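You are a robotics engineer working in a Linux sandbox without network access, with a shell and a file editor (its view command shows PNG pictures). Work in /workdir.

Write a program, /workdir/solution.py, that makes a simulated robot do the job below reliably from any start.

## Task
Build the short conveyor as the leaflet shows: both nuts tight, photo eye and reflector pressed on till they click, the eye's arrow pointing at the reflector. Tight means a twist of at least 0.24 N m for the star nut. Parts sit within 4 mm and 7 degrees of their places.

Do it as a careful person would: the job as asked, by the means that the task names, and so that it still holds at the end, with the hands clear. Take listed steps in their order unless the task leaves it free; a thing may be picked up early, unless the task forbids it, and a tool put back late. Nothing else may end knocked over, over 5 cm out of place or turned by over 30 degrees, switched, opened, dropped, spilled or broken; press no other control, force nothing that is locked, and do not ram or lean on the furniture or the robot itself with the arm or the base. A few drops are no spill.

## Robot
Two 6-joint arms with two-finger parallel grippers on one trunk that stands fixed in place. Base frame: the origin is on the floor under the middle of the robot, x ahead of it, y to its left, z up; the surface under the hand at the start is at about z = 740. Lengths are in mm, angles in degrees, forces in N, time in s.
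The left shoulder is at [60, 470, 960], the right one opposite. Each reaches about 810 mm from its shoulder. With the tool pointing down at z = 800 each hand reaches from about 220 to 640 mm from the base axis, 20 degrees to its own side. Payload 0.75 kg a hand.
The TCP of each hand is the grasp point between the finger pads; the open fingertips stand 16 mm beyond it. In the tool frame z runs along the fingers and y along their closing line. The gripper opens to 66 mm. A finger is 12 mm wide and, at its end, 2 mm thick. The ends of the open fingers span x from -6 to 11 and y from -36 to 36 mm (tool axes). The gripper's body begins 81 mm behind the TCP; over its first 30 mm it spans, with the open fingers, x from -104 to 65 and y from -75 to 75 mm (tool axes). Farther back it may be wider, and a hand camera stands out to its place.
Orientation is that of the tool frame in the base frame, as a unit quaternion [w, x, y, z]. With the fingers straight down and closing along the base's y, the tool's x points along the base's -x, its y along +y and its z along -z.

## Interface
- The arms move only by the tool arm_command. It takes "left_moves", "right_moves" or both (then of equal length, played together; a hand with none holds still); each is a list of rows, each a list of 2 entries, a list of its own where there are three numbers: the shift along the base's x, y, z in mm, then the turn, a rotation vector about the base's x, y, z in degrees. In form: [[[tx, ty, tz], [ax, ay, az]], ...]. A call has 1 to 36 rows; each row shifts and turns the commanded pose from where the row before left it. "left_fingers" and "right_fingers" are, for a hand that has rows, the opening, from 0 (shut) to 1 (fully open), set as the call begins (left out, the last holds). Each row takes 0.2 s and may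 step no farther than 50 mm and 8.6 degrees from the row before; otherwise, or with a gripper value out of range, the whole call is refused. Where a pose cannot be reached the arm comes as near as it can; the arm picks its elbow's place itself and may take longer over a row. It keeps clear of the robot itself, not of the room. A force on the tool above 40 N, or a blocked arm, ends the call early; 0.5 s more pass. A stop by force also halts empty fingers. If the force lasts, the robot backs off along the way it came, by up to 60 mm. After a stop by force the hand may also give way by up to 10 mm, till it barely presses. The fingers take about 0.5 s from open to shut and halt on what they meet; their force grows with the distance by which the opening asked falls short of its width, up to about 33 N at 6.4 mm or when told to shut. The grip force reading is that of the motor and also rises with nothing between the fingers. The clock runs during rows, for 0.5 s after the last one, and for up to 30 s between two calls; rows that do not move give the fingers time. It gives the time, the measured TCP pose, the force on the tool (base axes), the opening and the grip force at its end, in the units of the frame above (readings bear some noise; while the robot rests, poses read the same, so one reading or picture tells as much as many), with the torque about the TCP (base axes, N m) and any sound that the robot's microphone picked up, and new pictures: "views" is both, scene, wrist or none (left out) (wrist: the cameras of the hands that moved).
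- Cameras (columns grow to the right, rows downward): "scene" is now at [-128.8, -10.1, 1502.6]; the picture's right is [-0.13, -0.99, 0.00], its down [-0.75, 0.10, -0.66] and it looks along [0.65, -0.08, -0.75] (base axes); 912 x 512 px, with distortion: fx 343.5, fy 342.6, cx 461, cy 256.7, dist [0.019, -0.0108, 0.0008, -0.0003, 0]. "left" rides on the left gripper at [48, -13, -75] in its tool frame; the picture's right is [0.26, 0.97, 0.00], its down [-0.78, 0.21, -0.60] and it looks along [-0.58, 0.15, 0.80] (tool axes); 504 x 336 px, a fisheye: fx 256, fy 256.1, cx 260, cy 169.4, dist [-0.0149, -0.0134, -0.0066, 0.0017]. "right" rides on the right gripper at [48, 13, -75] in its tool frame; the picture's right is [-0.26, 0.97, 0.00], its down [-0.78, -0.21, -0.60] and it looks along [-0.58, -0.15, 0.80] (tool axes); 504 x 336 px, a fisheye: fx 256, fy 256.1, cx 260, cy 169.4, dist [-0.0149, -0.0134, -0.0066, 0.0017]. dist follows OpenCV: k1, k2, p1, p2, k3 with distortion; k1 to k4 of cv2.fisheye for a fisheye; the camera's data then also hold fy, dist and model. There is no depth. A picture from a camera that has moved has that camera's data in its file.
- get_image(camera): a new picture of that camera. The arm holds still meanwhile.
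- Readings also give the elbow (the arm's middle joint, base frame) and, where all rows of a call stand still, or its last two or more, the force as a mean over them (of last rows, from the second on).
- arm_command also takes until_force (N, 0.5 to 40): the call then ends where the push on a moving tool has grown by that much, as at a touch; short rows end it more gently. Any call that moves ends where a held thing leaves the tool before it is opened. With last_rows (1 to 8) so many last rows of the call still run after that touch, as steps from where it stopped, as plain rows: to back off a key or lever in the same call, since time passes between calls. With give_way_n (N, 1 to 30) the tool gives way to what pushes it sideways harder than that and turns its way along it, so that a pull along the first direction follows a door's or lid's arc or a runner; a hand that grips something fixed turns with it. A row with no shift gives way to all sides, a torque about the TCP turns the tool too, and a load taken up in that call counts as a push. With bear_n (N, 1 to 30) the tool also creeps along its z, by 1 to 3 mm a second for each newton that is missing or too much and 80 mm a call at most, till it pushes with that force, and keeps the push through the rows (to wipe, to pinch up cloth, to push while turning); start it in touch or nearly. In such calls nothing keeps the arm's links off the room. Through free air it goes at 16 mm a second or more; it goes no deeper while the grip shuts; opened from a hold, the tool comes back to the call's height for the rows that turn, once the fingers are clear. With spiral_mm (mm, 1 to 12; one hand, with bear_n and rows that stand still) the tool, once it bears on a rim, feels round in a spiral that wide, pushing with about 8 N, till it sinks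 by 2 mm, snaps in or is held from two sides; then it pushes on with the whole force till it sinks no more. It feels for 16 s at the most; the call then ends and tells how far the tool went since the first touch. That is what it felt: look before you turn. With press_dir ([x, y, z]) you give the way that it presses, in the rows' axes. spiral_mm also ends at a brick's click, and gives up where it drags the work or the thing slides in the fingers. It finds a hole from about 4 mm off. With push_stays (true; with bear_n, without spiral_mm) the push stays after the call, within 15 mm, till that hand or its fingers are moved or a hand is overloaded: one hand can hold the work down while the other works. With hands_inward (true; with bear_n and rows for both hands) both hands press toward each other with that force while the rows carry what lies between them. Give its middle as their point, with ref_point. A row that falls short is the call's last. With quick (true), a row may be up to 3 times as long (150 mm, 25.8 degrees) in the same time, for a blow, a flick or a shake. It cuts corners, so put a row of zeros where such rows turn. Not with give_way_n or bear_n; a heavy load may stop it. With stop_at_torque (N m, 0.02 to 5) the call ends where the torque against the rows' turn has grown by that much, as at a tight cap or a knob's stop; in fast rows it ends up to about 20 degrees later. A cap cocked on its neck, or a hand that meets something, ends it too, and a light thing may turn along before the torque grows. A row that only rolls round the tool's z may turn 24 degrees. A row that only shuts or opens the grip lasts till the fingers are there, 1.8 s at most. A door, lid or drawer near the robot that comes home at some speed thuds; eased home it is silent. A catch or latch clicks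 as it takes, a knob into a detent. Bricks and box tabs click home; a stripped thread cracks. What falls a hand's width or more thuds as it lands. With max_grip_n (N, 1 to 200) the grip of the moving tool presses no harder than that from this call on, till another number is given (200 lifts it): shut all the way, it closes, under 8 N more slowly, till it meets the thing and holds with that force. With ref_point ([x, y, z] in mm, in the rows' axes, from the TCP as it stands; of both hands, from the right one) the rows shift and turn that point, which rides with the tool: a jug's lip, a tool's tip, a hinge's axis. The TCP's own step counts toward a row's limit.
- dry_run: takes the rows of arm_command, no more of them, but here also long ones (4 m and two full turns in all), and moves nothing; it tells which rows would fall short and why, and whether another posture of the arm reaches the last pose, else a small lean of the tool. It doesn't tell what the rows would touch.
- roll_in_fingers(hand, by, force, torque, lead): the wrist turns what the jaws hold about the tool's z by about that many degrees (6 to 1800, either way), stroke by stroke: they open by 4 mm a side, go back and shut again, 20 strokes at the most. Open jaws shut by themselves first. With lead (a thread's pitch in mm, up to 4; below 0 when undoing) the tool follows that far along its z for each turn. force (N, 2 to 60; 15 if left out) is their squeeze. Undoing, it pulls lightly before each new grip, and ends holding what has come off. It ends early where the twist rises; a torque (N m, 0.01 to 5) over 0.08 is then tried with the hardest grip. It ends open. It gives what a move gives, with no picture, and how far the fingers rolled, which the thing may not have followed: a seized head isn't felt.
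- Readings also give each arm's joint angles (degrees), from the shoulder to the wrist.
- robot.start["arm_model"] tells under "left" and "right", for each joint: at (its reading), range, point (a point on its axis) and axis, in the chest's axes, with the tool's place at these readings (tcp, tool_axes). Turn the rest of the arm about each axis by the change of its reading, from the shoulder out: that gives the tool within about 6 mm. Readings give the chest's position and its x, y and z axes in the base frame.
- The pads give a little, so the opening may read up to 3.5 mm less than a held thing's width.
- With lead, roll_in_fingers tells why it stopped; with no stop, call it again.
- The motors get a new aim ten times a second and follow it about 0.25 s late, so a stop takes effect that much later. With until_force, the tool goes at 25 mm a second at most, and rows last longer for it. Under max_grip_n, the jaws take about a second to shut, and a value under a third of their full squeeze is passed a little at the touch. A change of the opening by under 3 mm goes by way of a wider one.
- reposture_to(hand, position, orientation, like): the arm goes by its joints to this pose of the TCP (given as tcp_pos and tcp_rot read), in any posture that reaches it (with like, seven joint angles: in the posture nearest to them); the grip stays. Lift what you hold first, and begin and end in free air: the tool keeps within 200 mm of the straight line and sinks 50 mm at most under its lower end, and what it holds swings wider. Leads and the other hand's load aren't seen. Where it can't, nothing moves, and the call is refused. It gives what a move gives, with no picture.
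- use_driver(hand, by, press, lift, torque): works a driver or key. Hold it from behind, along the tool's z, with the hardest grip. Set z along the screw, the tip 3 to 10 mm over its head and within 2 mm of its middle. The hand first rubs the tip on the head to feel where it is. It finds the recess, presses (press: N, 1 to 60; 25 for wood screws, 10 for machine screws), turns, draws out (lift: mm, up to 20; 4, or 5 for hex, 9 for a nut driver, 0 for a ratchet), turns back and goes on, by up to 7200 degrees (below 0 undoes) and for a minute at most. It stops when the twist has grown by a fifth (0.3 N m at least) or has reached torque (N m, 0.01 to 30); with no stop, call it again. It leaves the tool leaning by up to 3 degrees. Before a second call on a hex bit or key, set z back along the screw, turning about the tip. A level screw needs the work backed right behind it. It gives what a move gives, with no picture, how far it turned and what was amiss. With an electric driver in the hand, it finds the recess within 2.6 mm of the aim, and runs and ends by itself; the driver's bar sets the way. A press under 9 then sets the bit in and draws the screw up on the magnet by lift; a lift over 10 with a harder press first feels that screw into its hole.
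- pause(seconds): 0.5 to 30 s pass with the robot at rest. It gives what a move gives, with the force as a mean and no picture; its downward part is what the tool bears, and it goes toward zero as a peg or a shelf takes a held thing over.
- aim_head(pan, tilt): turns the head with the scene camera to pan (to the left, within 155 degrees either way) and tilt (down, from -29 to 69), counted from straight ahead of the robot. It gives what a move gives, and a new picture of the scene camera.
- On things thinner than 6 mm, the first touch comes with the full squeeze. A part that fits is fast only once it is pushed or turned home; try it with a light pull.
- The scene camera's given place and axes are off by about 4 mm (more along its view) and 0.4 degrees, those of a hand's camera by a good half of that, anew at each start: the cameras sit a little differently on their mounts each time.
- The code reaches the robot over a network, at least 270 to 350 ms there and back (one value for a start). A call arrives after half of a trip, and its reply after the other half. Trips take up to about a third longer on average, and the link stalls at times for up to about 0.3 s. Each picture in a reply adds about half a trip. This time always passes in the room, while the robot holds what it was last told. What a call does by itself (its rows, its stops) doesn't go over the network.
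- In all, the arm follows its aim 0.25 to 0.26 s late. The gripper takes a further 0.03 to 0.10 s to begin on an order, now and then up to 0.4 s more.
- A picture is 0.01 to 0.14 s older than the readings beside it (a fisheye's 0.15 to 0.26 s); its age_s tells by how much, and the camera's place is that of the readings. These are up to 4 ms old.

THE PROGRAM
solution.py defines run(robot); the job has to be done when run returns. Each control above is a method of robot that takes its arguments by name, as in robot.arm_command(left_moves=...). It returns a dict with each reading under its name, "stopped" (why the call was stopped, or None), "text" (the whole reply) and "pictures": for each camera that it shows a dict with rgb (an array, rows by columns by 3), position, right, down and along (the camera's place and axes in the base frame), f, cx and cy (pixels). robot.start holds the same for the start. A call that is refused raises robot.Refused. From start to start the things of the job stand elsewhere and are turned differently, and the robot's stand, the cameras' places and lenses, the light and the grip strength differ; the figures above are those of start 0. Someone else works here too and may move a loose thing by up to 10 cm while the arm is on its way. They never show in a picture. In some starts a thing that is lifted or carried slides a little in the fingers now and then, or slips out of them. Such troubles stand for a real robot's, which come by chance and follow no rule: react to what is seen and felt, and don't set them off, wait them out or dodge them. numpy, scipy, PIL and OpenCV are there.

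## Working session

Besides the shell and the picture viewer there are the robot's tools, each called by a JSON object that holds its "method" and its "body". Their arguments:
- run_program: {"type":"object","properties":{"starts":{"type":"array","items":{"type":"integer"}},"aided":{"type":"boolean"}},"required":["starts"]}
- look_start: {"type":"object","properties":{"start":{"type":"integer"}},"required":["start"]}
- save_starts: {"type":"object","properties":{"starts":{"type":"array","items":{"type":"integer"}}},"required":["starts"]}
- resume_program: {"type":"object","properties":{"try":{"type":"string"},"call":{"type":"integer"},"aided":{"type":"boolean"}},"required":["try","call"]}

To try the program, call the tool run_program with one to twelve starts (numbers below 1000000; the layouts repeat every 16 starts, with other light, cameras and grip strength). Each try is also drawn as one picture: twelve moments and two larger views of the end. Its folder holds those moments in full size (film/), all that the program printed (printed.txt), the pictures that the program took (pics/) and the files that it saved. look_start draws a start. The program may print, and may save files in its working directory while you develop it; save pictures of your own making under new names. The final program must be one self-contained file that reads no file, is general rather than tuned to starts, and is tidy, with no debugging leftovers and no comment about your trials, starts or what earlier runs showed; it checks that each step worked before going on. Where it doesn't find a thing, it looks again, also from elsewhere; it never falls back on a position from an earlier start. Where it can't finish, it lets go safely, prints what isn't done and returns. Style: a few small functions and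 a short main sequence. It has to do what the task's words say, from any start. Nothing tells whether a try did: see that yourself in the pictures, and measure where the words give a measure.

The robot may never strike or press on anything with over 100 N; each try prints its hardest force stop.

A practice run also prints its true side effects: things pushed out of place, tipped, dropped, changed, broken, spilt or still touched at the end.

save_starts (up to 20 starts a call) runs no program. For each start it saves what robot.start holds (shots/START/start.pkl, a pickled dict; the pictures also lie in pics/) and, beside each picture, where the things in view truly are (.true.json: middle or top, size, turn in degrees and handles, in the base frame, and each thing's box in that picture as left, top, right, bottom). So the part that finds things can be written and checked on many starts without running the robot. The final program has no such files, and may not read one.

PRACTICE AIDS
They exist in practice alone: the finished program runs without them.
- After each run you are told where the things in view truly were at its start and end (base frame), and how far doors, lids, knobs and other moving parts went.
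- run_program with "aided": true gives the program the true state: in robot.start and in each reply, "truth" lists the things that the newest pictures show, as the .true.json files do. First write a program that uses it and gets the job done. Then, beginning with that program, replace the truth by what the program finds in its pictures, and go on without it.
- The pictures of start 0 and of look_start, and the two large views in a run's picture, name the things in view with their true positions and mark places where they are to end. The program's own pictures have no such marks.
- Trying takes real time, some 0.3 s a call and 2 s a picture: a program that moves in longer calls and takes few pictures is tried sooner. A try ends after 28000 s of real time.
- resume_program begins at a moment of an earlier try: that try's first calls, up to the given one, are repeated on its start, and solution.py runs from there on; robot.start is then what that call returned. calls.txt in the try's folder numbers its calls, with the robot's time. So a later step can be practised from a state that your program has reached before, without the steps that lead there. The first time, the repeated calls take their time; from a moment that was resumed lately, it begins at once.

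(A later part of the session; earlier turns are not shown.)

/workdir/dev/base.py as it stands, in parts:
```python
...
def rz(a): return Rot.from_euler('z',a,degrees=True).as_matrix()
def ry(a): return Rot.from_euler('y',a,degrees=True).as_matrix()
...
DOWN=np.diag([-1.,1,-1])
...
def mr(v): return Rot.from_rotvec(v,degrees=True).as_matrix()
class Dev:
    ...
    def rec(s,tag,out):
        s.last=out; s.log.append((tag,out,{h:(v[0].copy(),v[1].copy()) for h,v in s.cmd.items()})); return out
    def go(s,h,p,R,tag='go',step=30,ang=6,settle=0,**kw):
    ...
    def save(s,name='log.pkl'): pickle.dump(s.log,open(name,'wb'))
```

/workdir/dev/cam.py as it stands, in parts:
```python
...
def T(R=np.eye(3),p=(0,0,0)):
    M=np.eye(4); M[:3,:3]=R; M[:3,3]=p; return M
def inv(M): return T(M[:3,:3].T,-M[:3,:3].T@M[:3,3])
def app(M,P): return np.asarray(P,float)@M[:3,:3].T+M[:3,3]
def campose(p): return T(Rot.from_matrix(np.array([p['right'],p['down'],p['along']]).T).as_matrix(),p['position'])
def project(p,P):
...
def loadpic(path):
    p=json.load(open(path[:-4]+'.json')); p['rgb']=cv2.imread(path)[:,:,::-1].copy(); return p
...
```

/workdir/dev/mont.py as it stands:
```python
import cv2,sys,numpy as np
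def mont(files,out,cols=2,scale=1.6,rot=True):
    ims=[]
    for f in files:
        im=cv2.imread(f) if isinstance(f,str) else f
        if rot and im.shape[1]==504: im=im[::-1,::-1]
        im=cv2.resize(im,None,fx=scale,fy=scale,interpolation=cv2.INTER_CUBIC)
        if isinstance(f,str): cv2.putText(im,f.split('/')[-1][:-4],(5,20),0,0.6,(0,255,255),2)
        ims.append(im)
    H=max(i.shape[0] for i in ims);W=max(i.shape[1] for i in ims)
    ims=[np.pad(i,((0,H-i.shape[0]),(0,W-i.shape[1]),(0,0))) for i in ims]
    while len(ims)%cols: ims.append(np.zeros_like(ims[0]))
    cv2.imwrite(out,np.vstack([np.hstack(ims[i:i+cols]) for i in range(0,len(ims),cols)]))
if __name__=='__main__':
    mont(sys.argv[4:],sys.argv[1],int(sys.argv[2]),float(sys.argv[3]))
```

View /tmp/a.png

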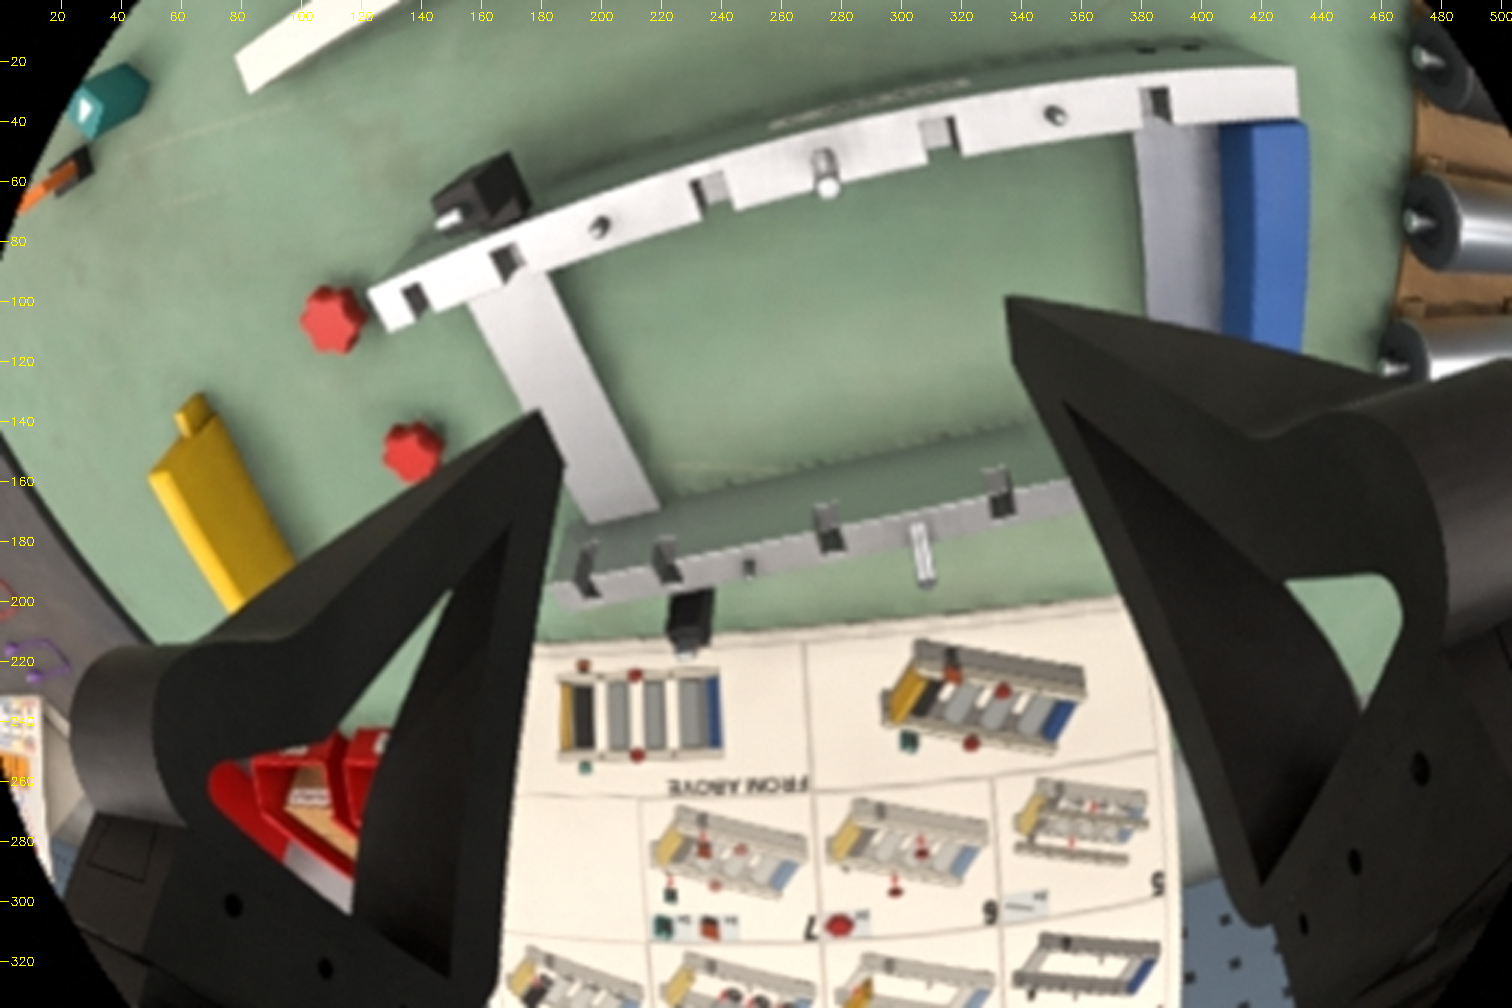

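```bash
cd /workdir/dev; cat > edge.py <<'EOF'
from cam import *
from scipy.spatial import ConvexHull
from scipy.ndimage import map_coordinates, gaussian_filter
from scipy.optimize import least_squares
def box(x0,x1,y0,y1,z0,z1):
    return np.array([[x,y,z] for x in (x0,x1) for y in (y0,y1) for z in (z0,z1)],float)
def cyl(axis,c,r,a,b,n=24,r2=None):
    t=np.arange(n)*2*np.pi/n; r2=r if r2 is None else r2
    P=np.array([[c[0]+q*np.cos(u),c[1]+q*np.sin(u),h] for h,q in ((a,r),(b,r2)) for u in t])
    return P[:,{'z':[0,1,2],'y':[0,2,1],'x':[2,0,1]}[axis]]
class Model:
    def __init__(s,solids,step=3.0,topo=None):
        s.solids=solids
        if topo is not None:
            s.__dict__.update({k:getattr(topo,k) for k in ('idx','fr','n1','n2','sharp','sid','planes')})
            V=np.vstack(solids); A,B=V[s.idx[:,0]],V[s.idx[:,1]]
            s.P=A+(B-A)*s.fr[:,None]; s.D=topo.D; return
        s.planes=[]; rows=[]; off=0
        for k,V in enumerate(solids):
            H=ConvexHull(V); s.planes.append(np.unique(H.equations.round(5),axis=0))
            for f,nb in enumerate(H.neighbors):
                for j,g in enumerate(nb):
                    n1,n2=H.equations[f,:3],H.equations[g,:3]
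                    if g<f or n1@n2>0.9999: continue
                    a,b=np.delete(H.simplices[f],j); L=np.linalg.norm(V[a]-V[b])
                    m=max(1,int(round(L/step)))
                    if L<step/2 and (min(a,b)%int(round(step/L))): continue
                    for t in (np.arange(m)+.5)/m: rows.append((a+off,b+off,t,*n1,*n2,k))
            off+=len(V)
        rows=np.array(rows); V=np.vstack(solids)
        idx=rows[:,:2].astype(int); fr=rows[:,2]; n1=rows[:,3:6]; n2=rows[:,6:9]
        A,B=V[idx[:,0]],V[idx[:,1]]; P=A+(B-A)*fr[:,None]; D=(B-A)/np.linalg.norm(B-A,axis=1)[:,None]
        e=.2; q=[s.inside(P+e*(a*n1+b*n2)) for a,b in ((1,1),(1,-1),(-1,1))]
        keep=~q[0]&~(q[1]^q[2])
        # concave edges
        keep|=(~q[0]&q[1]&q[2])
        keep|=(q[0]&(q[1]^q[2]))
        s.idx,s.fr,s.n1,s.n2,s.P,s.D,s.sid=idx[keep],fr[keep],n1[keep],n2[keep],P[keep],D[keep],rows[keep,9].astype(int)
        s.sharp=(s.n1*s.n2).sum(1)<0.8
    def inside(s,P):
        return np.any([(P@E[:,:3].T+E[:,3]).max(1)<0 for E in s.planes],axis=0)
    def hides(s,eye,P,margin=0.6,grow=0):
        d=P-eye; L=np.linalg.norm(d,axis=1); d=d/L[:,None]; out=np.zeros(len(P),bool)
        for E in s.planes:
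            num=-(E[:,:3]@eye+E[:,3]+0.05-grow); den=d@E[:,:3].T+1e-12; t=num/den
            tin=np.where(den<0,t,0).max(1); tout=np.where(den>0,t,1e9).min(1)
            out|=(tin<tout)&(tin<L-margin)
        return out
    def visible(s,M):
        eye=inv(M)[:3,3]; v=eye-s.P
        a=(v*s.n1).sum(1)>0; b=(v*s.n2).sum(1)>0
        ok=np.where(s.sharp,True,a^b)
        ok[ok]=~s.hides(eye,s.P[ok])
        return ok
def inview(p,Pc,m=3):
    uv=project(p,Pc); h,w=p['rgb'].shape[:2]
    ok=(Pc[:,2]>5)&(uv[:,0]>m)&(uv[:,0]<w-1-m)&(uv[:,1]>m)&(uv[:,1]<h-1-m)
    if p['model']=='fisheye': ok&=np.hypot(uv[:,0]-p['cx'],uv[:,1]-p['cy'])<250
    return ok
def normals(p,M,P,D):
    uv=project(p,app(M,P)); t=project(p,app(M,P+D*.1))-uv; t/=np.linalg.norm(t,axis=1)[:,None]+1e-9
    return uv,np.stack([-t[:,1],t[:,0]],1)
def feat(p):
    if 'feat' not in p: p['feat']=np.sqrt(p['rgb'].astype(np.float32)*255)*0+p['rgb'].astype(np.float32)
    return p['feat']
def search(p,uv,n,R,thr=4):
    s=np.arange(-R-.5,R+.51,.5); t=np.stack([n[:,1],-n[:,0]],1); prof=0
    for k in (-1,0,1):
        q=(uv[:,None]+k*t[:,None]+s[None,:,None]*n[:,None]).astype(np.float32)
        prof=prof+cv2.remap(feat(p),q[...,0],q[...,1],cv2.INTER_CUBIC,borderMode=cv2.BORDER_REPLICATE)/3
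    g=np.linalg.norm(prof[:,2:]-prof[:,:-2],axis=2); s=s[1:-1]
    pk=np.zeros_like(g); pk[:,1:-1]=np.where((g[:,1:-1]>=g[:,2:])&(g[:,1:-1]>=g[:,:-2]),g[:,1:-1],0)
    j=np.argmax(np.sqrt(pk)*np.exp(-.5*(s/(.6*R))**2),1).clip(1,len(s)-2); i=np.arange(len(j))
    a,b,c=g[i,j-1],g[i,j],g[i,j+1]
    off=s[j]+.25*(a-c)/np.minimum(a-2*b+c,-1e-6)
    return off,pk[i,j]*(pk[i,j]>thr)
def dT(x): return T(mr(x[3:6]),x[:3])
def draw(p,items,s=3,crop=None,rot=False):
    im=cv2.resize(p['rgb'][:,:,::-1],None,fx=s,fy=s,interpolation=cv2.INTER_CUBIC)
    for it in items:
        m,M=it[:2]; col=it[2] if len(it)>2 else (255,0,255)
        Pc=app(M,m.P); ok=m.visible(M)&inview(p,Pc)
        for u in project(p,Pc[ok]): cv2.circle(im,(int((u[0]+.5)*s*16-8),int((u[1]+.5)*s*16-8)),16,col,-1,cv2.LINE_AA,4)
    if crop: im=im[int(crop[1]*s):int(crop[3]*s),int(crop[0]*s):int(crop[2]*s)]
    return im[::-1,::-1] if rot else im
def fit(p,m,M,Rs=(10,6,4,3,2,2),mask=None):
    for R in Rs:
        ok=m.visible(M)&inview(p,app(M,m.P)); P=m.P[ok]
        uv,n=normals(p,M,P,m.D[ok]); off,g=search(p,uv,n,R); w=np.sqrt(np.minimum(g,30)/30)
        if mask is not None: w=w*(mask[uv[:,1].astype(int),uv[:,0].astype(int)]==0)
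        r=least_squares(lambda x:w*(((project(p,app(M@dT(x),P))-uv)*n).sum(1)-off),np.zeros(6),loss='cauchy',f_scale=R/5)
        M=M@dT(r.x)
    return M,np.mean(np.abs(r.fun[w>0])<.5)
FP=dict(yo=90,yi=70,h=50,s0=-120,sp=80,sw=6.5,sy=86,sz=34,e=160,ew=6,ey=86,ez=20,pin=80,pr=3,ph=58,sr=4,sh=84,px=120,pw=10,py0=96,py1=116,pz0=30,pz1=70,tw=6,ty0=103,ty1=109,tz=80,c0=100,c1=140,cz=12,b0=-175,b1=-155,bz=50,d0=-175,d1=-125,dz=12)
def frame_solids(q):
    q=type('Q',(),q); S=[]
    slots=[(q.s0+k*q.sp,q.sw,q.sz) for k in range(4)]+[(q.e,q.ew,q.ez)]
    for g in (1,-1):
        def B(x0,x1,y0,y1,z0,z1): S.append(box(x0,x1,g*y0,g*y1,z0,z1))
        B(-175,175,q.sy,q.yo,0,q.h); x=-175
        for c,w,z in slots:
            B(x,c-w,q.yi,q.yo,0,q.h); B(c-w,c+w,q.yi,q.yo,0,z); x=c+w
        B(x,175,q.yi,q.yo,0,q.h)
        ym=g*(q.yi+q.yo)/2
        S.append(cyl('z',(0,ym),q.sr,q.h,q.sh))
        for x in (-q.pin,q.pin): S.append(cyl('z',(x,ym),q.pr,q.h,q.ph))
        B(q.px-q.pw,q.px+q.pw,q.py0,q.py1,q.pz0,q.pz1); B(q.px-q.tw,q.px+q.tw,q.ty0,q.ty1,q.pz1,q.tz)
    S+=[box(q.c0,q.c1,-q.yi,q.yi,0,q.cz),box(q.d0,q.d1,-q.yi,q.yi,0,q.dz),box(q.b0,q.b1,-q.yi,q.yi,q.dz,q.bz)]
    return S
EOF
cat > t1.py <<'EOF'
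from edge import *
from mont import mont
m=Model(frame_solids(FP)); print(len(m.P))
W=T(rz(-88),(544,-78,740)); ims=[]
for f in ('012_right','015_right','017_right','005_scene'):
    p=loadpic(f'../runs/003_start0/pics/{f}.png'); M=inv(campose(p))@W
    ims.append(draw(p,[(m,M)],2) if 'right' in f else draw(p,[(m,M)],6,(380,230,548,342)))
mont(ims,'/tmp/a.png',2,1)
EOF
time python3 t1.py
```

```text
3670
real	0m1.893s
user	0m1.499s
sys	0m0.367s
```

View /tmp/a.png

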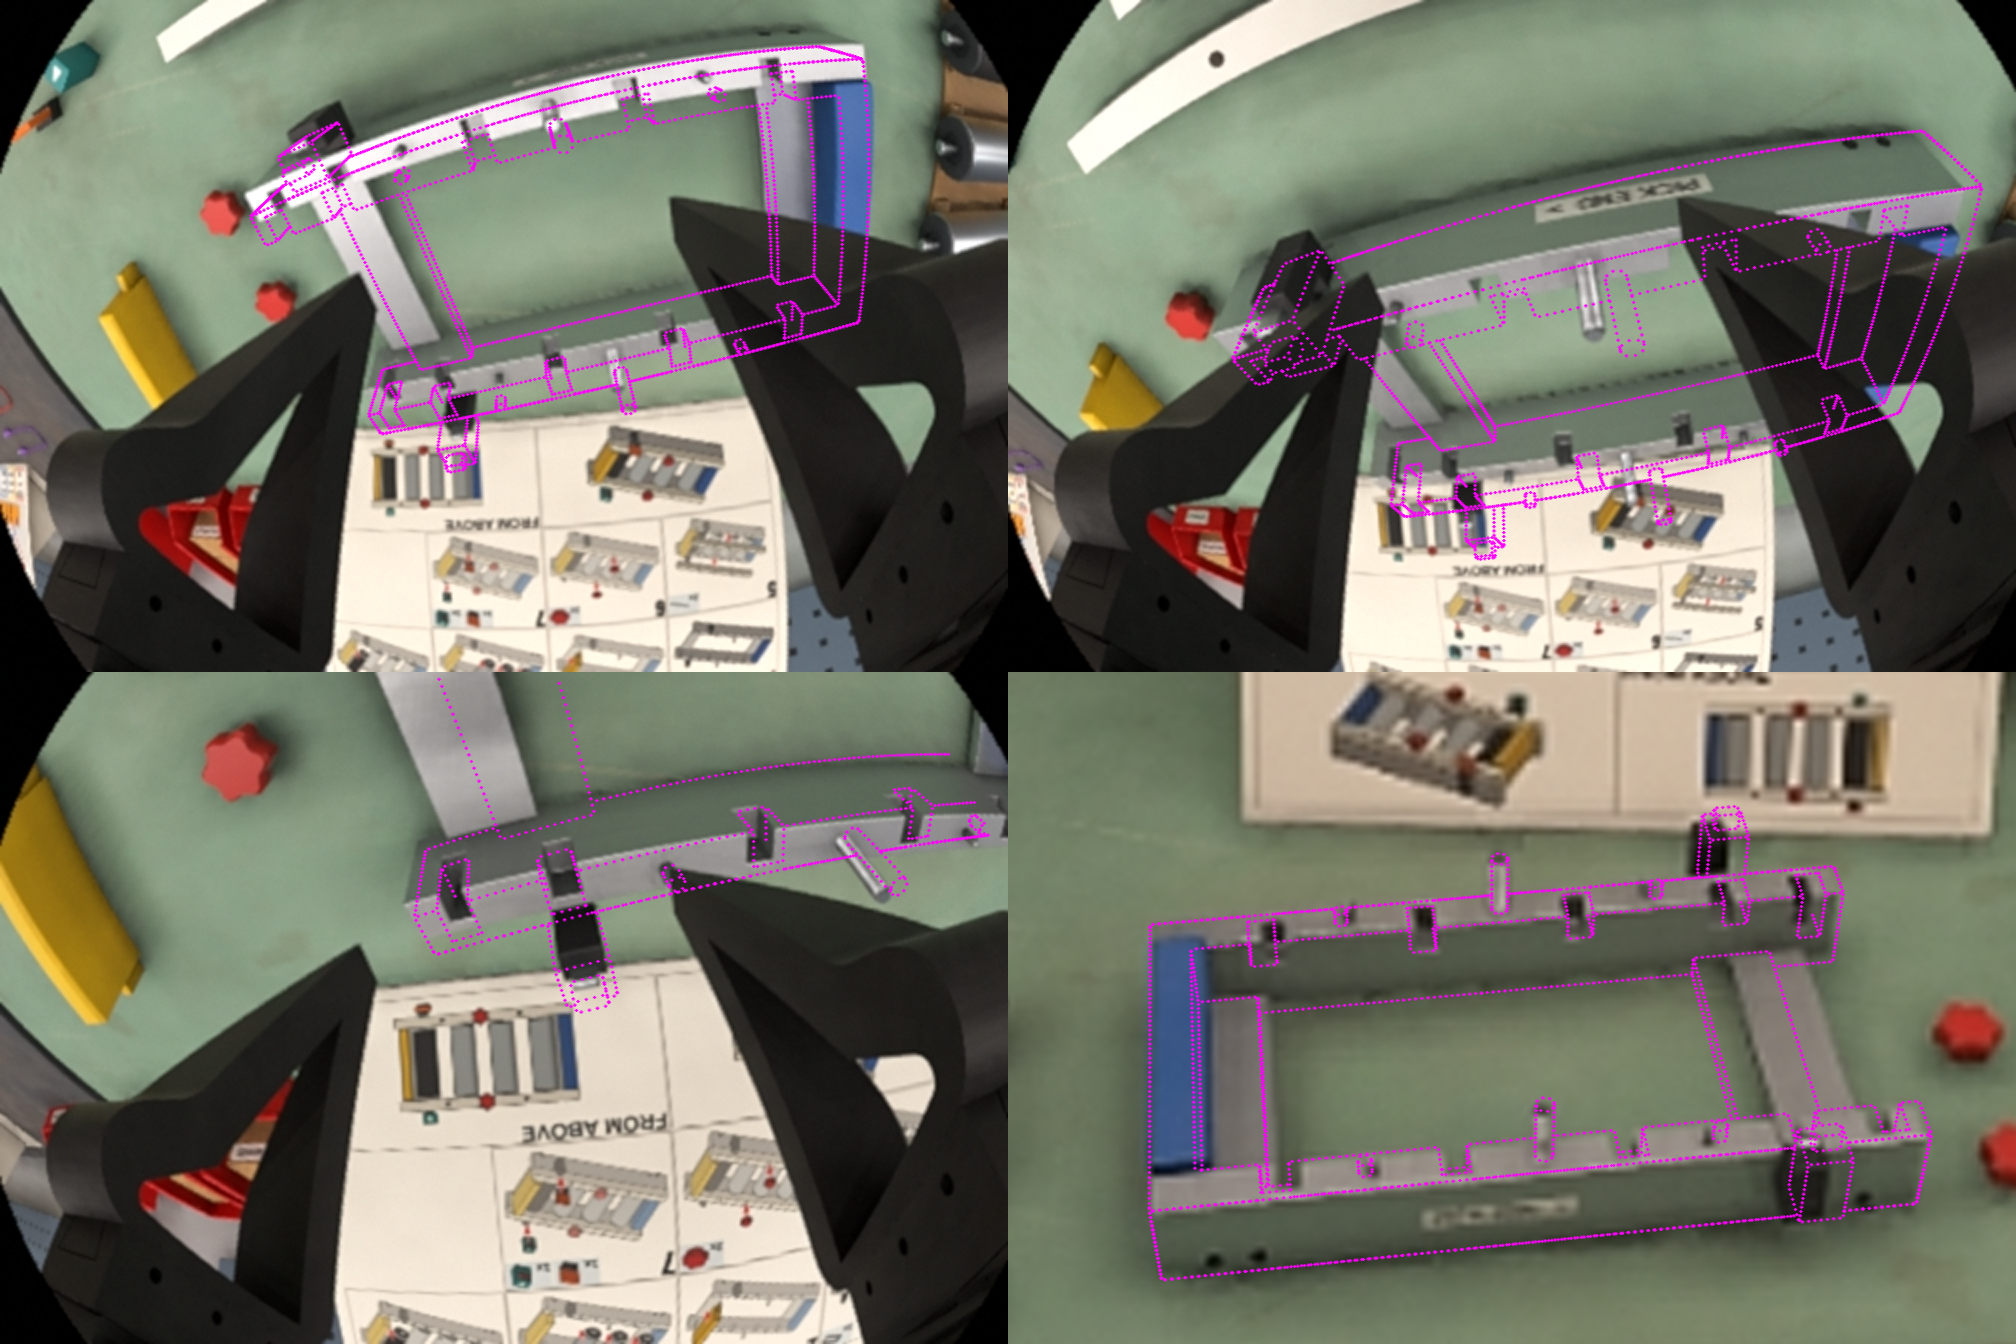

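```bash
cd /workdir; cat >> dev/base.py <<'EOF'
SH={'left':np.array([60,470,960.]),'right':np.array([60,-470,960.])}
def span(h,p,R): return np.linalg.norm(np.array(p)-200*R[:,2]-SH[h])
def aimed(h,p,yaw,lim=560):
    """tool frame with heading yaw, leaning outward just enough to reach p"""
    o=np.array(p,float)-SH[h]; o[2]=0; o/=np.linalg.norm(o); ax=np.cross(o,[0,0,1])
    for t in range(0,70,1):
        R=mr(ax*t)@rz(yaw)@DOWN
        if span(h,p,R)<lim: return R
def fk(model,q):
    R=np.array(model['tool_axes']).T; p=np.array(model['tcp'],float)
    for j in range(6,-1,-1):
        Q=mr(np.array(model['axis'][j])*(q[j]-model['at'][j])); c=np.array(model['point'][j])
        p=Q@(p-c)+c; R=Q@R
    return p+[0,0,960],R
EOF
cat > solution.py <<'EOF'
import sys, os
sys.path.insert(0,'/workdir/dev')
from base import *
def run(robot):
    d=Dev(robot); d.log.append(('start',robot.start,None))
    t0=time.time()
    d.go('left',[200,560,1050],rz(20)@DOWN)
    d.go('right',[200,-560,1050],rz(-20)@DOWN)
    d.rec('scene',robot.aim_head(pan=0,tilt=50))
    tr={}
    for t in d.last['truth']: tr.setdefault(t['name'],[]).append(t)
    c=np.array(tr['conveyor frame'][0]['centre'])
    def shot(h,p,yaw,tag,pitch=0,**k):
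        R=aimed(h,p,yaw) if not pitch else rz(yaw)@ry(pitch)@DOWN
        if R is None or span(h,p,R)>585: print('skip',tag); return
        d.go(h,p,R,tag=tag,views='wrist',step=45,ang=8,**k)
    h='right'
    for dx,dy,z,yaw in [(-150,-200,930,40),(-140,-60,900,0),(-100,-120,860,0),(40,-120,870,0),(40,-140,870,60),(0,-200,860,90),(-80,-170,850,90),(-80,-60,870,100),(0,-40,900,-80),(-90,-60,860,-80),(-150,-100,1000,20)]:
        shot(h,[c[0]+dx,c[1]+dy,z],yaw,'frame')
    for f in (0,.15,.3,.5,.75,1): shot(h,[330,-330,1000],-20,'fing',fingers=f,settle=3)
    for name in ('photo eye','reflector','star nut','end stop'):
        t=tr[name][0]; q=np.array(t['centre'])
        shot(h,[q[0],q[1],880],0,name)
        for yaw in (-90,-30,30,100):
            u=rz(yaw)@[1,0,0]
            shot(h,[q[0]-u[0]*35,q[1]-u[1]*35,850 if name=='end stop' else 815],yaw,name)
        d.go(h,d.cmd[h][0]+[0,0,70],d.cmd[h][1])
    d.go('right',[300,-300,1050],DOWN)
    d.go('right',[200,-560,1050],rz(-20)@DOWN)
    h='left'
    for dx,dy,z,yaw in [(-150,200,930,-40),(-140,140,900,0),(-100,160,860,-20),(-20,200,870,-60),(0,220,880,-90),(-80,200,860,-90),(-120,100,870,80),(-150,150,1000,-20)]:
        shot(h,[c[0]+dx,c[1]+dy,z],yaw,'frame')
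    for f in (0,.15,.3,.5,.75,1): shot(h,[330,130,1000],20,'fing',fingers=f,settle=3)
    q=np.array(tr['brake roller'][0]['centre'])
    for dx,dy,yaw in ((0,80,-90),(0,0,-90),(-80,0,0),(-80,-90,0),(-80,-90,45),(0,-80,90)):
        shot(h,[q[0]+dx,q[1]+dy,850],yaw,'roller')
    q=np.array(tr['guide bar'][0]['centre'])
    shot(h,[q[0],q[1]+150,880],0,'bar')
    for dx,dy,yaw in ((-50,80,0),(-50,20,0),(20,100,-90),(20,30,-90)):
        shot(h,[q[0]+dx,q[1]+dy,810],yaw,'bar')
    d.go('left',[330,110,980],DOWN)
    d.go('right',[330,-300,1000],rz(90)@DOWN)
    for yaw in (0,45,90):
        d.go('left',[330,90,980],rz(yaw)@DOWN)
        d.go('right',[330,-40,960],rz(90)@ry(-45)@DOWN,views='wrist',tag='other')
    print('real',time.time()-t0)
    d.save()
EOF
```

```text
(no output)
```

{"method": "run_program", "body": {"starts": [0,1], "aided": true}}

```text
start 0: the program ran to its end; ended at 200 s after 79 calls; force stops 0; side effects: none; picture: runs/006_start0/film.png
truly, at the start (base frame, mm): conveyor frame middle [544.0, -78.0, 782.0], turned -88.0 degrees; plain roller middle [366.0, 273.0, 769.0], turned -3.0 degrees; plain roller middle [526.0, 264.0, 769.0], turned -3.0 degrees; plain roller middle [606.0, 259.0, 769.0], turned -3.0 degrees; brake roller middle [446.0, 268.0, 769.0], turned -3.0 degrees; end stop middle [562.0, -453.0, 770.0], turned 79.0 degrees; guide bar middle [297.0, -46.0, 753.0], turned -89.0 degrees; guide bar middle [349.0, -111.0, 753.0], turned 90.0 degrees; star nut middle [473.0, -308.0, 750.0], turned -145.0 degrees; star nut middle [553.0, -305.0, 750.0], turned -129.0 degrees; photo eye middle [307.0, -379.0, 759.0], turned 30.0 degrees; reflector middle [318.0, -445.0, 762.0], turned 81.0 degrees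; roller cradle middle [486.0, 266.0, 746.0], turned -93.0 degrees
truly, at the end (base frame, mm): conveyor frame middle [544.0, -78.0, 782.0], turned -88.0 degrees; plain roller middle [366.0, 273.0, 769.0], turned -3.0 degrees; plain roller middle [526.0, 264.0, 769.0], turned -3.0 degrees; plain roller middle [606.0, 259.0, 769.0], turned -3.0 degrees; brake roller middle [446.0, 268.0, 769.0], turned -3.0 degrees; end stop middle [562.0, -453.0, 770.0], turned 79.0 degrees; guide bar middle [297.0, -46.0, 753.0], turned -89.0 degrees; guide bar middle [349.0, -111.0, 753.0], turned 90.0 degrees; star nut middle [473.0, -308.0, 750.0], turned -145.0 degrees; star nut middle [553.0, -305.0, 750.0], turned -129.0 degrees; photo eye middle [307.0, -379.0, 759.0], turned 30.0 degrees; reflector middle [318.0, -445.0, 762.0], turned 81.0 degrees; roller cradle middle [486.0, 266.0, 746.0], turned -93.0 degrees
op=None
bar left t=172.3 pos[295.5 107.3 876.3] d[-1.5  3.3 -3.7] drot[0.69 0.23 0.46] F[8.4, -11.1, -6.4] M[-0.3, -0.24, 0.03] w=66.0 g=0.1 J[57.1, 22.3, 0.0, 95.3, -0.1, 63.2, 57.6] stop=None
bar left t=173.9 pos[246.   41.9 818.2] d[-1.   7.9  8.2] drot[ 0.23 -0.23  0.  ] F[-6.0, 12.0, 3.2] M[0.28, 0.19, 0.03] w=66.0 g=0.1 J[66.6, 33.1, 0.0, 89.3, -0.3, 57.7, 66.7] stop=None
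bar left t=175.3 pos[245.9 -18.9 816.7] d[-1.1  7.1  6.7] drot[-0.11 -0.34 -0.11] F[-7.3, 17.7, 1.8] M[-0.24, -0.05, 0.01] w=66.0 g=0.2 J[69.3, 43.0, 0.0, 71.1, -0.3, 65.7, 69.3] stop=None
bar left t=178.7 pos[311.5  61.8 801.3] d[-5.5  7.8 -8.7] drot[ 1.54  2.51 -0.  ] F[10.1, -17.2, -4.8] M[0.32, 0.11, -0.04] w=66.0 g=0.0 J[57.8, 38.4, 0.0, 83.2, 1.4, 61.0, -32.9] stop=None
bar left t=180.1 pos[313.7  -7.7 815. ] d[-3.3  8.3  5. ] drot[-0.08  1.54 -0.16] F[-9.6, 19.0, 0.6] M[-0.23, -0.11, -0.02] w=66.0 g=0.0 J[61.5, 47.7, 0.0, 62.5, 1.5, 70.6, -29.2] stop=None
go left t=184.1 pos[328.3 111.6 973.1] d[-1.7  1.6 -6.9] drot[ 0.8   0.57 -0.46] F[9.8, -14.3, 0.6] M[-0.12, -0.14, -0.03] w=66.0 g=0.1 J[53.2, 19.4, 0.0, 80.3, 0.0, 81.4, 52.6] stop=None
go right t=188.8 pos[ 325.6 -306.6 1004.7] d[-4.4 -6.6  4.7] drot[ 0.49  1.62 -0.4 ] F[-9.9, -7.3, -3.9] M[-0.09, 0.31, -0.05] w=65.7 g=0.0 J[30.8, -7.1, 0.0, 108.8, 1.3, 79.5, -59.2] stop=None
go left t=189.8 pos[327.7  95.1 984.5] d[-2.3  5.1  4.5] drot[-0.46 -0.34 -0.11] F[-9.1, 14.5, -4.7] M[-0.27, -0.2, -0.04] w=66.0 g=0.1 J[54.5, 20.5, 0.0, 76.3, 0.0, 82.7, 54.3] stop=None
other right t=192.4 pos[326.6 -48.2 961. ] d[-3.4 -8.2  1. ] drot[-0.28  1.07  0.8 ] F[-8.6, -11.4, -0.9] M[-0.14, 0.17, 0.18] w=65.7 g=0.2 J[46.1, 12.6, 0.0, 104.5, 50.8, 40.5, -77.7] stop=None
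go left t=195.0 pos[328.   94.4 986.6] d[-2.   4.4  6.6] drot[ 0.56 -0.76 -0.44] F[-10.9, 14.5, -5.2] M[-0.36, -0.14, -0.02] w=66.0 g=0.1 J[54.9, 21.0, 0.0, 75.2, -0.8, 83.8, 99.5] stop=None
other right t=196.1 pos[326.8 -46.3 962.2] d[-3.2 -6.3  2.2] drot[-0.03  1.03  0.69] F[-6.1, -8.5, 0.8] M[-0.11, 0.08, 0.21] w=65.7 g=0.1 J[46.2, 12.7, 0.0, 104.3, 51.3, 40.3, -77.8] stop=None
go left t=198.7 pos[328.4  93.6 986.5] d[-1.6  3.6  6.5] drot[ 1.54 -0.41 -0.16] F[-3.5, 4.9, 0.6] M[0.19, 0.05, -0.01] w=66.0 g=0.0 J[55.0, 22.0, 0.0, 73.7, -1.2, 85.4, 144.9] stop=None
other right t=199.7 pos[327.1 -45.9 962.4] d[-2.9 -5.9  2.4] drot[0.08 0.99 0.58] F[-4.7, -6.8, 0.9] M[-0.15, 0.07, 0.19] w=65.7 g=0.0 J[46.2, 12.8, 0.0, 104.2, 51.3, 40.3, -77.9] stop=None
real 245.85219883918762

start 1: the program ran to its end; ended at 203 s after 79 calls; force stops 0; side effects: none; picture: runs/006_start1/film.png
truly, at the start (base frame, mm): conveyor frame middle [512.0, 47.0, 782.0], turned -88.0 degrees; plain roller middle [425.0, 383.0, 769.0], turned 4.0 degrees; plain roller middle [584.0, 396.0, 769.0], turned 4.0 degrees; plain roller middle [664.0, 402.0, 769.0], turned 4.0 degrees; brake roller middle [504.0, 390.0, 769.0], turned 4.0 degrees; end stop middle [653.0, -296.0, 770.0], turned 148.0 degrees; guide bar middle [302.0, 69.0, 753.0], turned -88.0 degrees; guide bar middle [351.0, 14.0, 753.0], turned -88.0 degrees; star nut middle [436.0, -217.0, 750.0], turned -5.0 degrees; star nut middle [525.0, -202.0, 750.0], turned -173.0 degrees; photo eye middle [304.0, -257.0, 759.0], turned -46.0 degrees; reflector middle [418.0, -281.0, 762.0], turned -67.0 degrees; roller cradle middle [544.0, 393.0, 746.0], turned -86.0 degrees
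truly, at the end (base frame, mm): conveyor frame middle [512.0, 47.0, 782.0], turned -88.0 degrees; plain roller middle [425.0, 383.0, 769.0], turned 4.0 degrees; plain roller middle [584.0, 396.0, 769.0], turned 4.0 degrees; plain roller middle [664.0, 402.0, 769.0], turned 4.0 degrees; brake roller middle [504.0, 390.0, 769.0], turned 4.0 degrees; end stop middle [653.0, -296.0, 770.0], turned 148.0 degrees; guide bar middle [302.0, 69.0, 753.0], turned -88.0 degrees; guide bar middle [351.0, 14.0, 753.0], turned -88.0 degrees; star nut middle [436.0, -217.0, 750.0], turned -5.0 degrees; star nut middle [525.0, -202.0, 750.0], turned -173.0 degrees; photo eye middle [304.0, -257.0, 759.0], turned -46.0 degrees; reflector middle [418.0, -281.0, 762.0], turned -67.0 degrees; roller cradle middle [544.0, 393.0, 746.0], turned -86.0 degrees
one
bar left t=174.7 pos[303.1 221.3 878.1] d[ 1.1  2.3 -1.9] drot[0.8  0.46 0.57] F[9.8, -10.7, -3.8] M[-0.02, -0.13, -0.05] w=65.9 g=0.1 J[45.8, 8.5, 0.0, 115.9, -0.3, 56.4, 46.5] stop=None
bar left t=176.3 pos[250.2 155.2 814.9] d[-1.8  6.2  4.9] drot[ 0.23 -0.11  0.11] F[-7.0, 11.2, 2.6] M[0.18, 0.18, 0.03] w=65.9 g=0.0 J[58.9, 18.9, 0.0, 115.4, -0.1, 45.8, 59.1] stop=None
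bar left t=177.8 pos[250.6  95.  814.1] d[-1.4  6.   4.1] drot[-0.11 -0.34  0.11] F[-6.2, 13.3, 1.7] M[-0.24, -0.01, 0.05] w=65.9 g=0.1 J[63.2, 26.4, 0.0, 102.5, -0.2, 51.0, 63.3] stop=None
bar left t=181.2 pos[318.1 172.9 804. ] d[-3.9  3.9 -6. ] drot[0.81 2.43 0.32] F[10.3, -12.6, -7.4] M[-0.02, 0.0, 0.04] w=65.9 g=0.2 J[48.4, 25.0, 0.0, 107.7, 1.6, 49.6, -42.4] stop=None
bar left t=182.6 pos[317.1 105.8 814.1] d[-4.9  6.8  4.1] drot[-0.    1.3  -0.16] F[-9.2, 13.3, 1.3] M[-0.23, -0.08, 0.04] w=65.9 g=0.2 J[54.3, 30.6, 0.0, 94.9, 1.3, 55.3, -36.5] stop=None
go left t=186.7 pos[326.6 112.3 965.2] d[ -3.4   2.3 -14.8] drot[ 1.6   1.15 -0.46] F[-1.0, 1.1, -9.7] M[-0.24, -0.14, 0.0] w=65.9 g=0.1 J[53.3, 20.0, 0.0, 80.9, 0.0, 81.2, 52.9] stop=None
go right t=191.4 pos[ 324.7 -306.  1004.4] d[-5.3 -6.   4.4] drot[ 0.32  1.78 -0.32] F[-9.9, -6.6, -2.2] M[-0.16, 0.32, -0.01] w=66.0 g=0.1 J[31.0, -7.1, 0.0, 108.8, 1.2, 79.6, -58.8] stop=None
go left t=192.4 pos[327.2  94.4 982.6] d[-2.8  4.4  2.6] drot[-0.23 -0.23  0.  ] F[-11.1, 15.9, -5.6] M[-0.31, -0.09, 0.01] w=65.9 g=0.1 J[54.6, 20.8, 0.0, 76.2, 0.0, 82.7, 54.6] stop=None
other right t=195.0 pos[324.4 -48.7 962.6] d[-5.6 -8.7  2.6] drot[-0.46  1.25  0.78] F[-6.9, -10.4, 0.3] M[-0.11, 0.17, 0.21] w=66.0 g=0.1 J[46.2, 12.3, 0.0, 104.5, 50.4, 40.8, -77.0] stop=None
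go left t=197.6 pos[327.8  93.3 983.3] d[-2.2  3.3  3.3] drot[ 0.82 -0.78 -0.08] F[-6.9, 12.5, -1.6] M[0.02, 0.13, 0.02] w=65.9 g=0.1 J[55.0, 21.5, 0.0, 75.1, -1.0, 83.7, 100.0] stop=None
other right t=198.7 pos[325.1 -47.  963.1] d[-4.9 -7.   3.1] drot[-0.21  1.21  0.68] F[-6.3, -7.9, 1.8] M[-0.11, 0.15, 0.23] w=66.0 g=0.1 J[46.3, 12.5, 0.0, 104.3, 50.7, 40.6, -77.1] stop=None
go left t=201.3 pos[328.4  91.7 983.3] d[-1.6  1.7  3.3] drot[ 1.3  -0.32 -0.16] F[-6.3, 8.6, -1.0] M[-0.25, -0.14, -0.05] w=65.9 g=0.1 J[55.1, 22.2, 0.0, 74.0, -1.0, 84.6, 145.0] stop=None
other right t=202.4 pos[325.6 -46.4 963.2] d[-4.4 -6.4  3.2] drot[-0.21  1.21  0.68] F[-4.2, -6.7, 1.4] M[-0.11, 0.16, 0.17] w=66.0 g=0.1 J[46.3, 12.5, 0.0, 104.2, 50.7, 40.6, -77.1] stop=None
real 249.12216567993164
```

```bash
cd /workdir; ls runs; tail -n 1 runs/00[56]*/printed.txt; cut -c1-180 runs/005*/printed.txt
```

```text
002_start14
003_start0
004_start0
006_start0
006_start1
==> runs/006_start0/printed.txt <==
real 245.85219883918762

==> runs/006_start1/printed.txt <==
real 249.12216567993164cut: 'runs/005*/printed.txt': No such file or directory
```

```bash
cd /workdir/dev; cat > ds.py <<'EOF'
from edge import *
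from mont import mont
def load(run):
    L=pickle.load(open(f'/workdir/runs/{run}/log.pkl','rb')); out=[]
    for tag,o,cmd in L:
        for c,p in (o.get('pictures') or {}).items():
            p=dict(p); p.update(tag=tag,cam=c,o=o,cmd=cmd,start=L[0][1]); out.append(p)
    return out
def bgr(p): return np.ascontiguousarray(p['rgb'][:,:,::-1])
EOF
python3 -c "
from ds import *
P=load('006_start0')
print([(i,p['tag'],p['cam']) for i,p in enumerate(P)])
sel=lambda *t:[bgr(p) for p in P if p['tag'] in t]
mont(sel('photo eye','reflector')[1:5]+sel('reflector')[1:5],'/tmp/a.png',2,1.5)
mont(sel('star nut')[1:4]+sel('end stop')[1:4]+sel('other')[0:2],'/tmp/b.png',2,1.5)
mont(sel('roller')+sel('bar')[1::2],'/tmp/c.png',2,1.5)
"
```

```text
[(0, 'start', 'scene'), (1, 'start', 'right'), (2, 'start', 'left'), (3, 'scene', 'scene'), (4, 'frame', 'right'), (5, 'frame', 'right'), (6, 'frame', 'right'), (7, 'frame', 'right'), (8, 'frame', 'right'), (9, 'frame', 'right'), (10, 'frame', 'right'), (11, 'frame', 'right'), (12, 'frame', 'right'), (13, 'frame', 'right'), (14, 'frame', 'right'), (15, 'fing', 'right'), (16, 'fing', 'right'), (17, 'fing', 'right'), (18, 'fing', 'right'), (19, 'fing', 'right'), (20, 'fing', 'right'), (21, 'photo eye', 'right'), (22, 'photo eye', 'right'), (23, 'photo eye', 'right'), (24, 'photo eye', 'right'), (25, 'photo eye', 'right'), (26, 'reflector', 'right'), (27, 'reflector', 'right'), (28, 'reflector', 'right'), (29, 'reflector', 'right'), (30, 'reflector', 'right'), (31, 'star nut', 'right'), (32, 'star nut', 'right'), (33, 'star nut', 'right'), (34, 'star nut', 'right'), (35, 'star nut', 'right'), (36, 'end stop', 'right'), (37, 'end stop', 'right'), (38, 'end stop', 'right'), (39, 'end stop', 'right'), (40, 'end stop', 'right'), (41, 'frame', 'left'),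 (42, 'frame', 'left'), (43, 'frame', 'left'), (44, 'frame', 'left'), (45, 'frame', 'left'), (46, 'frame', 'left'), (47, 'frame', 'left'), (48, 'frame', 'left'), (49, 'fing', 'left'), (50, 'fing', 'left'), (51, 'fing', 'left'), (52, 'fing', 'left'), (53, 'fing', 'left'), (54, 'fing', 'left'), (55, 'roller', 'left'), (56, 'roller', 'left'), (57, 'roller', 'left'), (58, 'roller', 'left'), (59, 'roller', 'left'), (60, 'roller', 'left'), (61, 'bar', 'left'), (62, 'bar', 'left'), (63, 'bar', 'left'), (64, 'bar', 'left'), (65, 'bar', 'left'), (66, 'other', 'right'), (67, 'other', 'right'), (68, 'other', 'right')]
```

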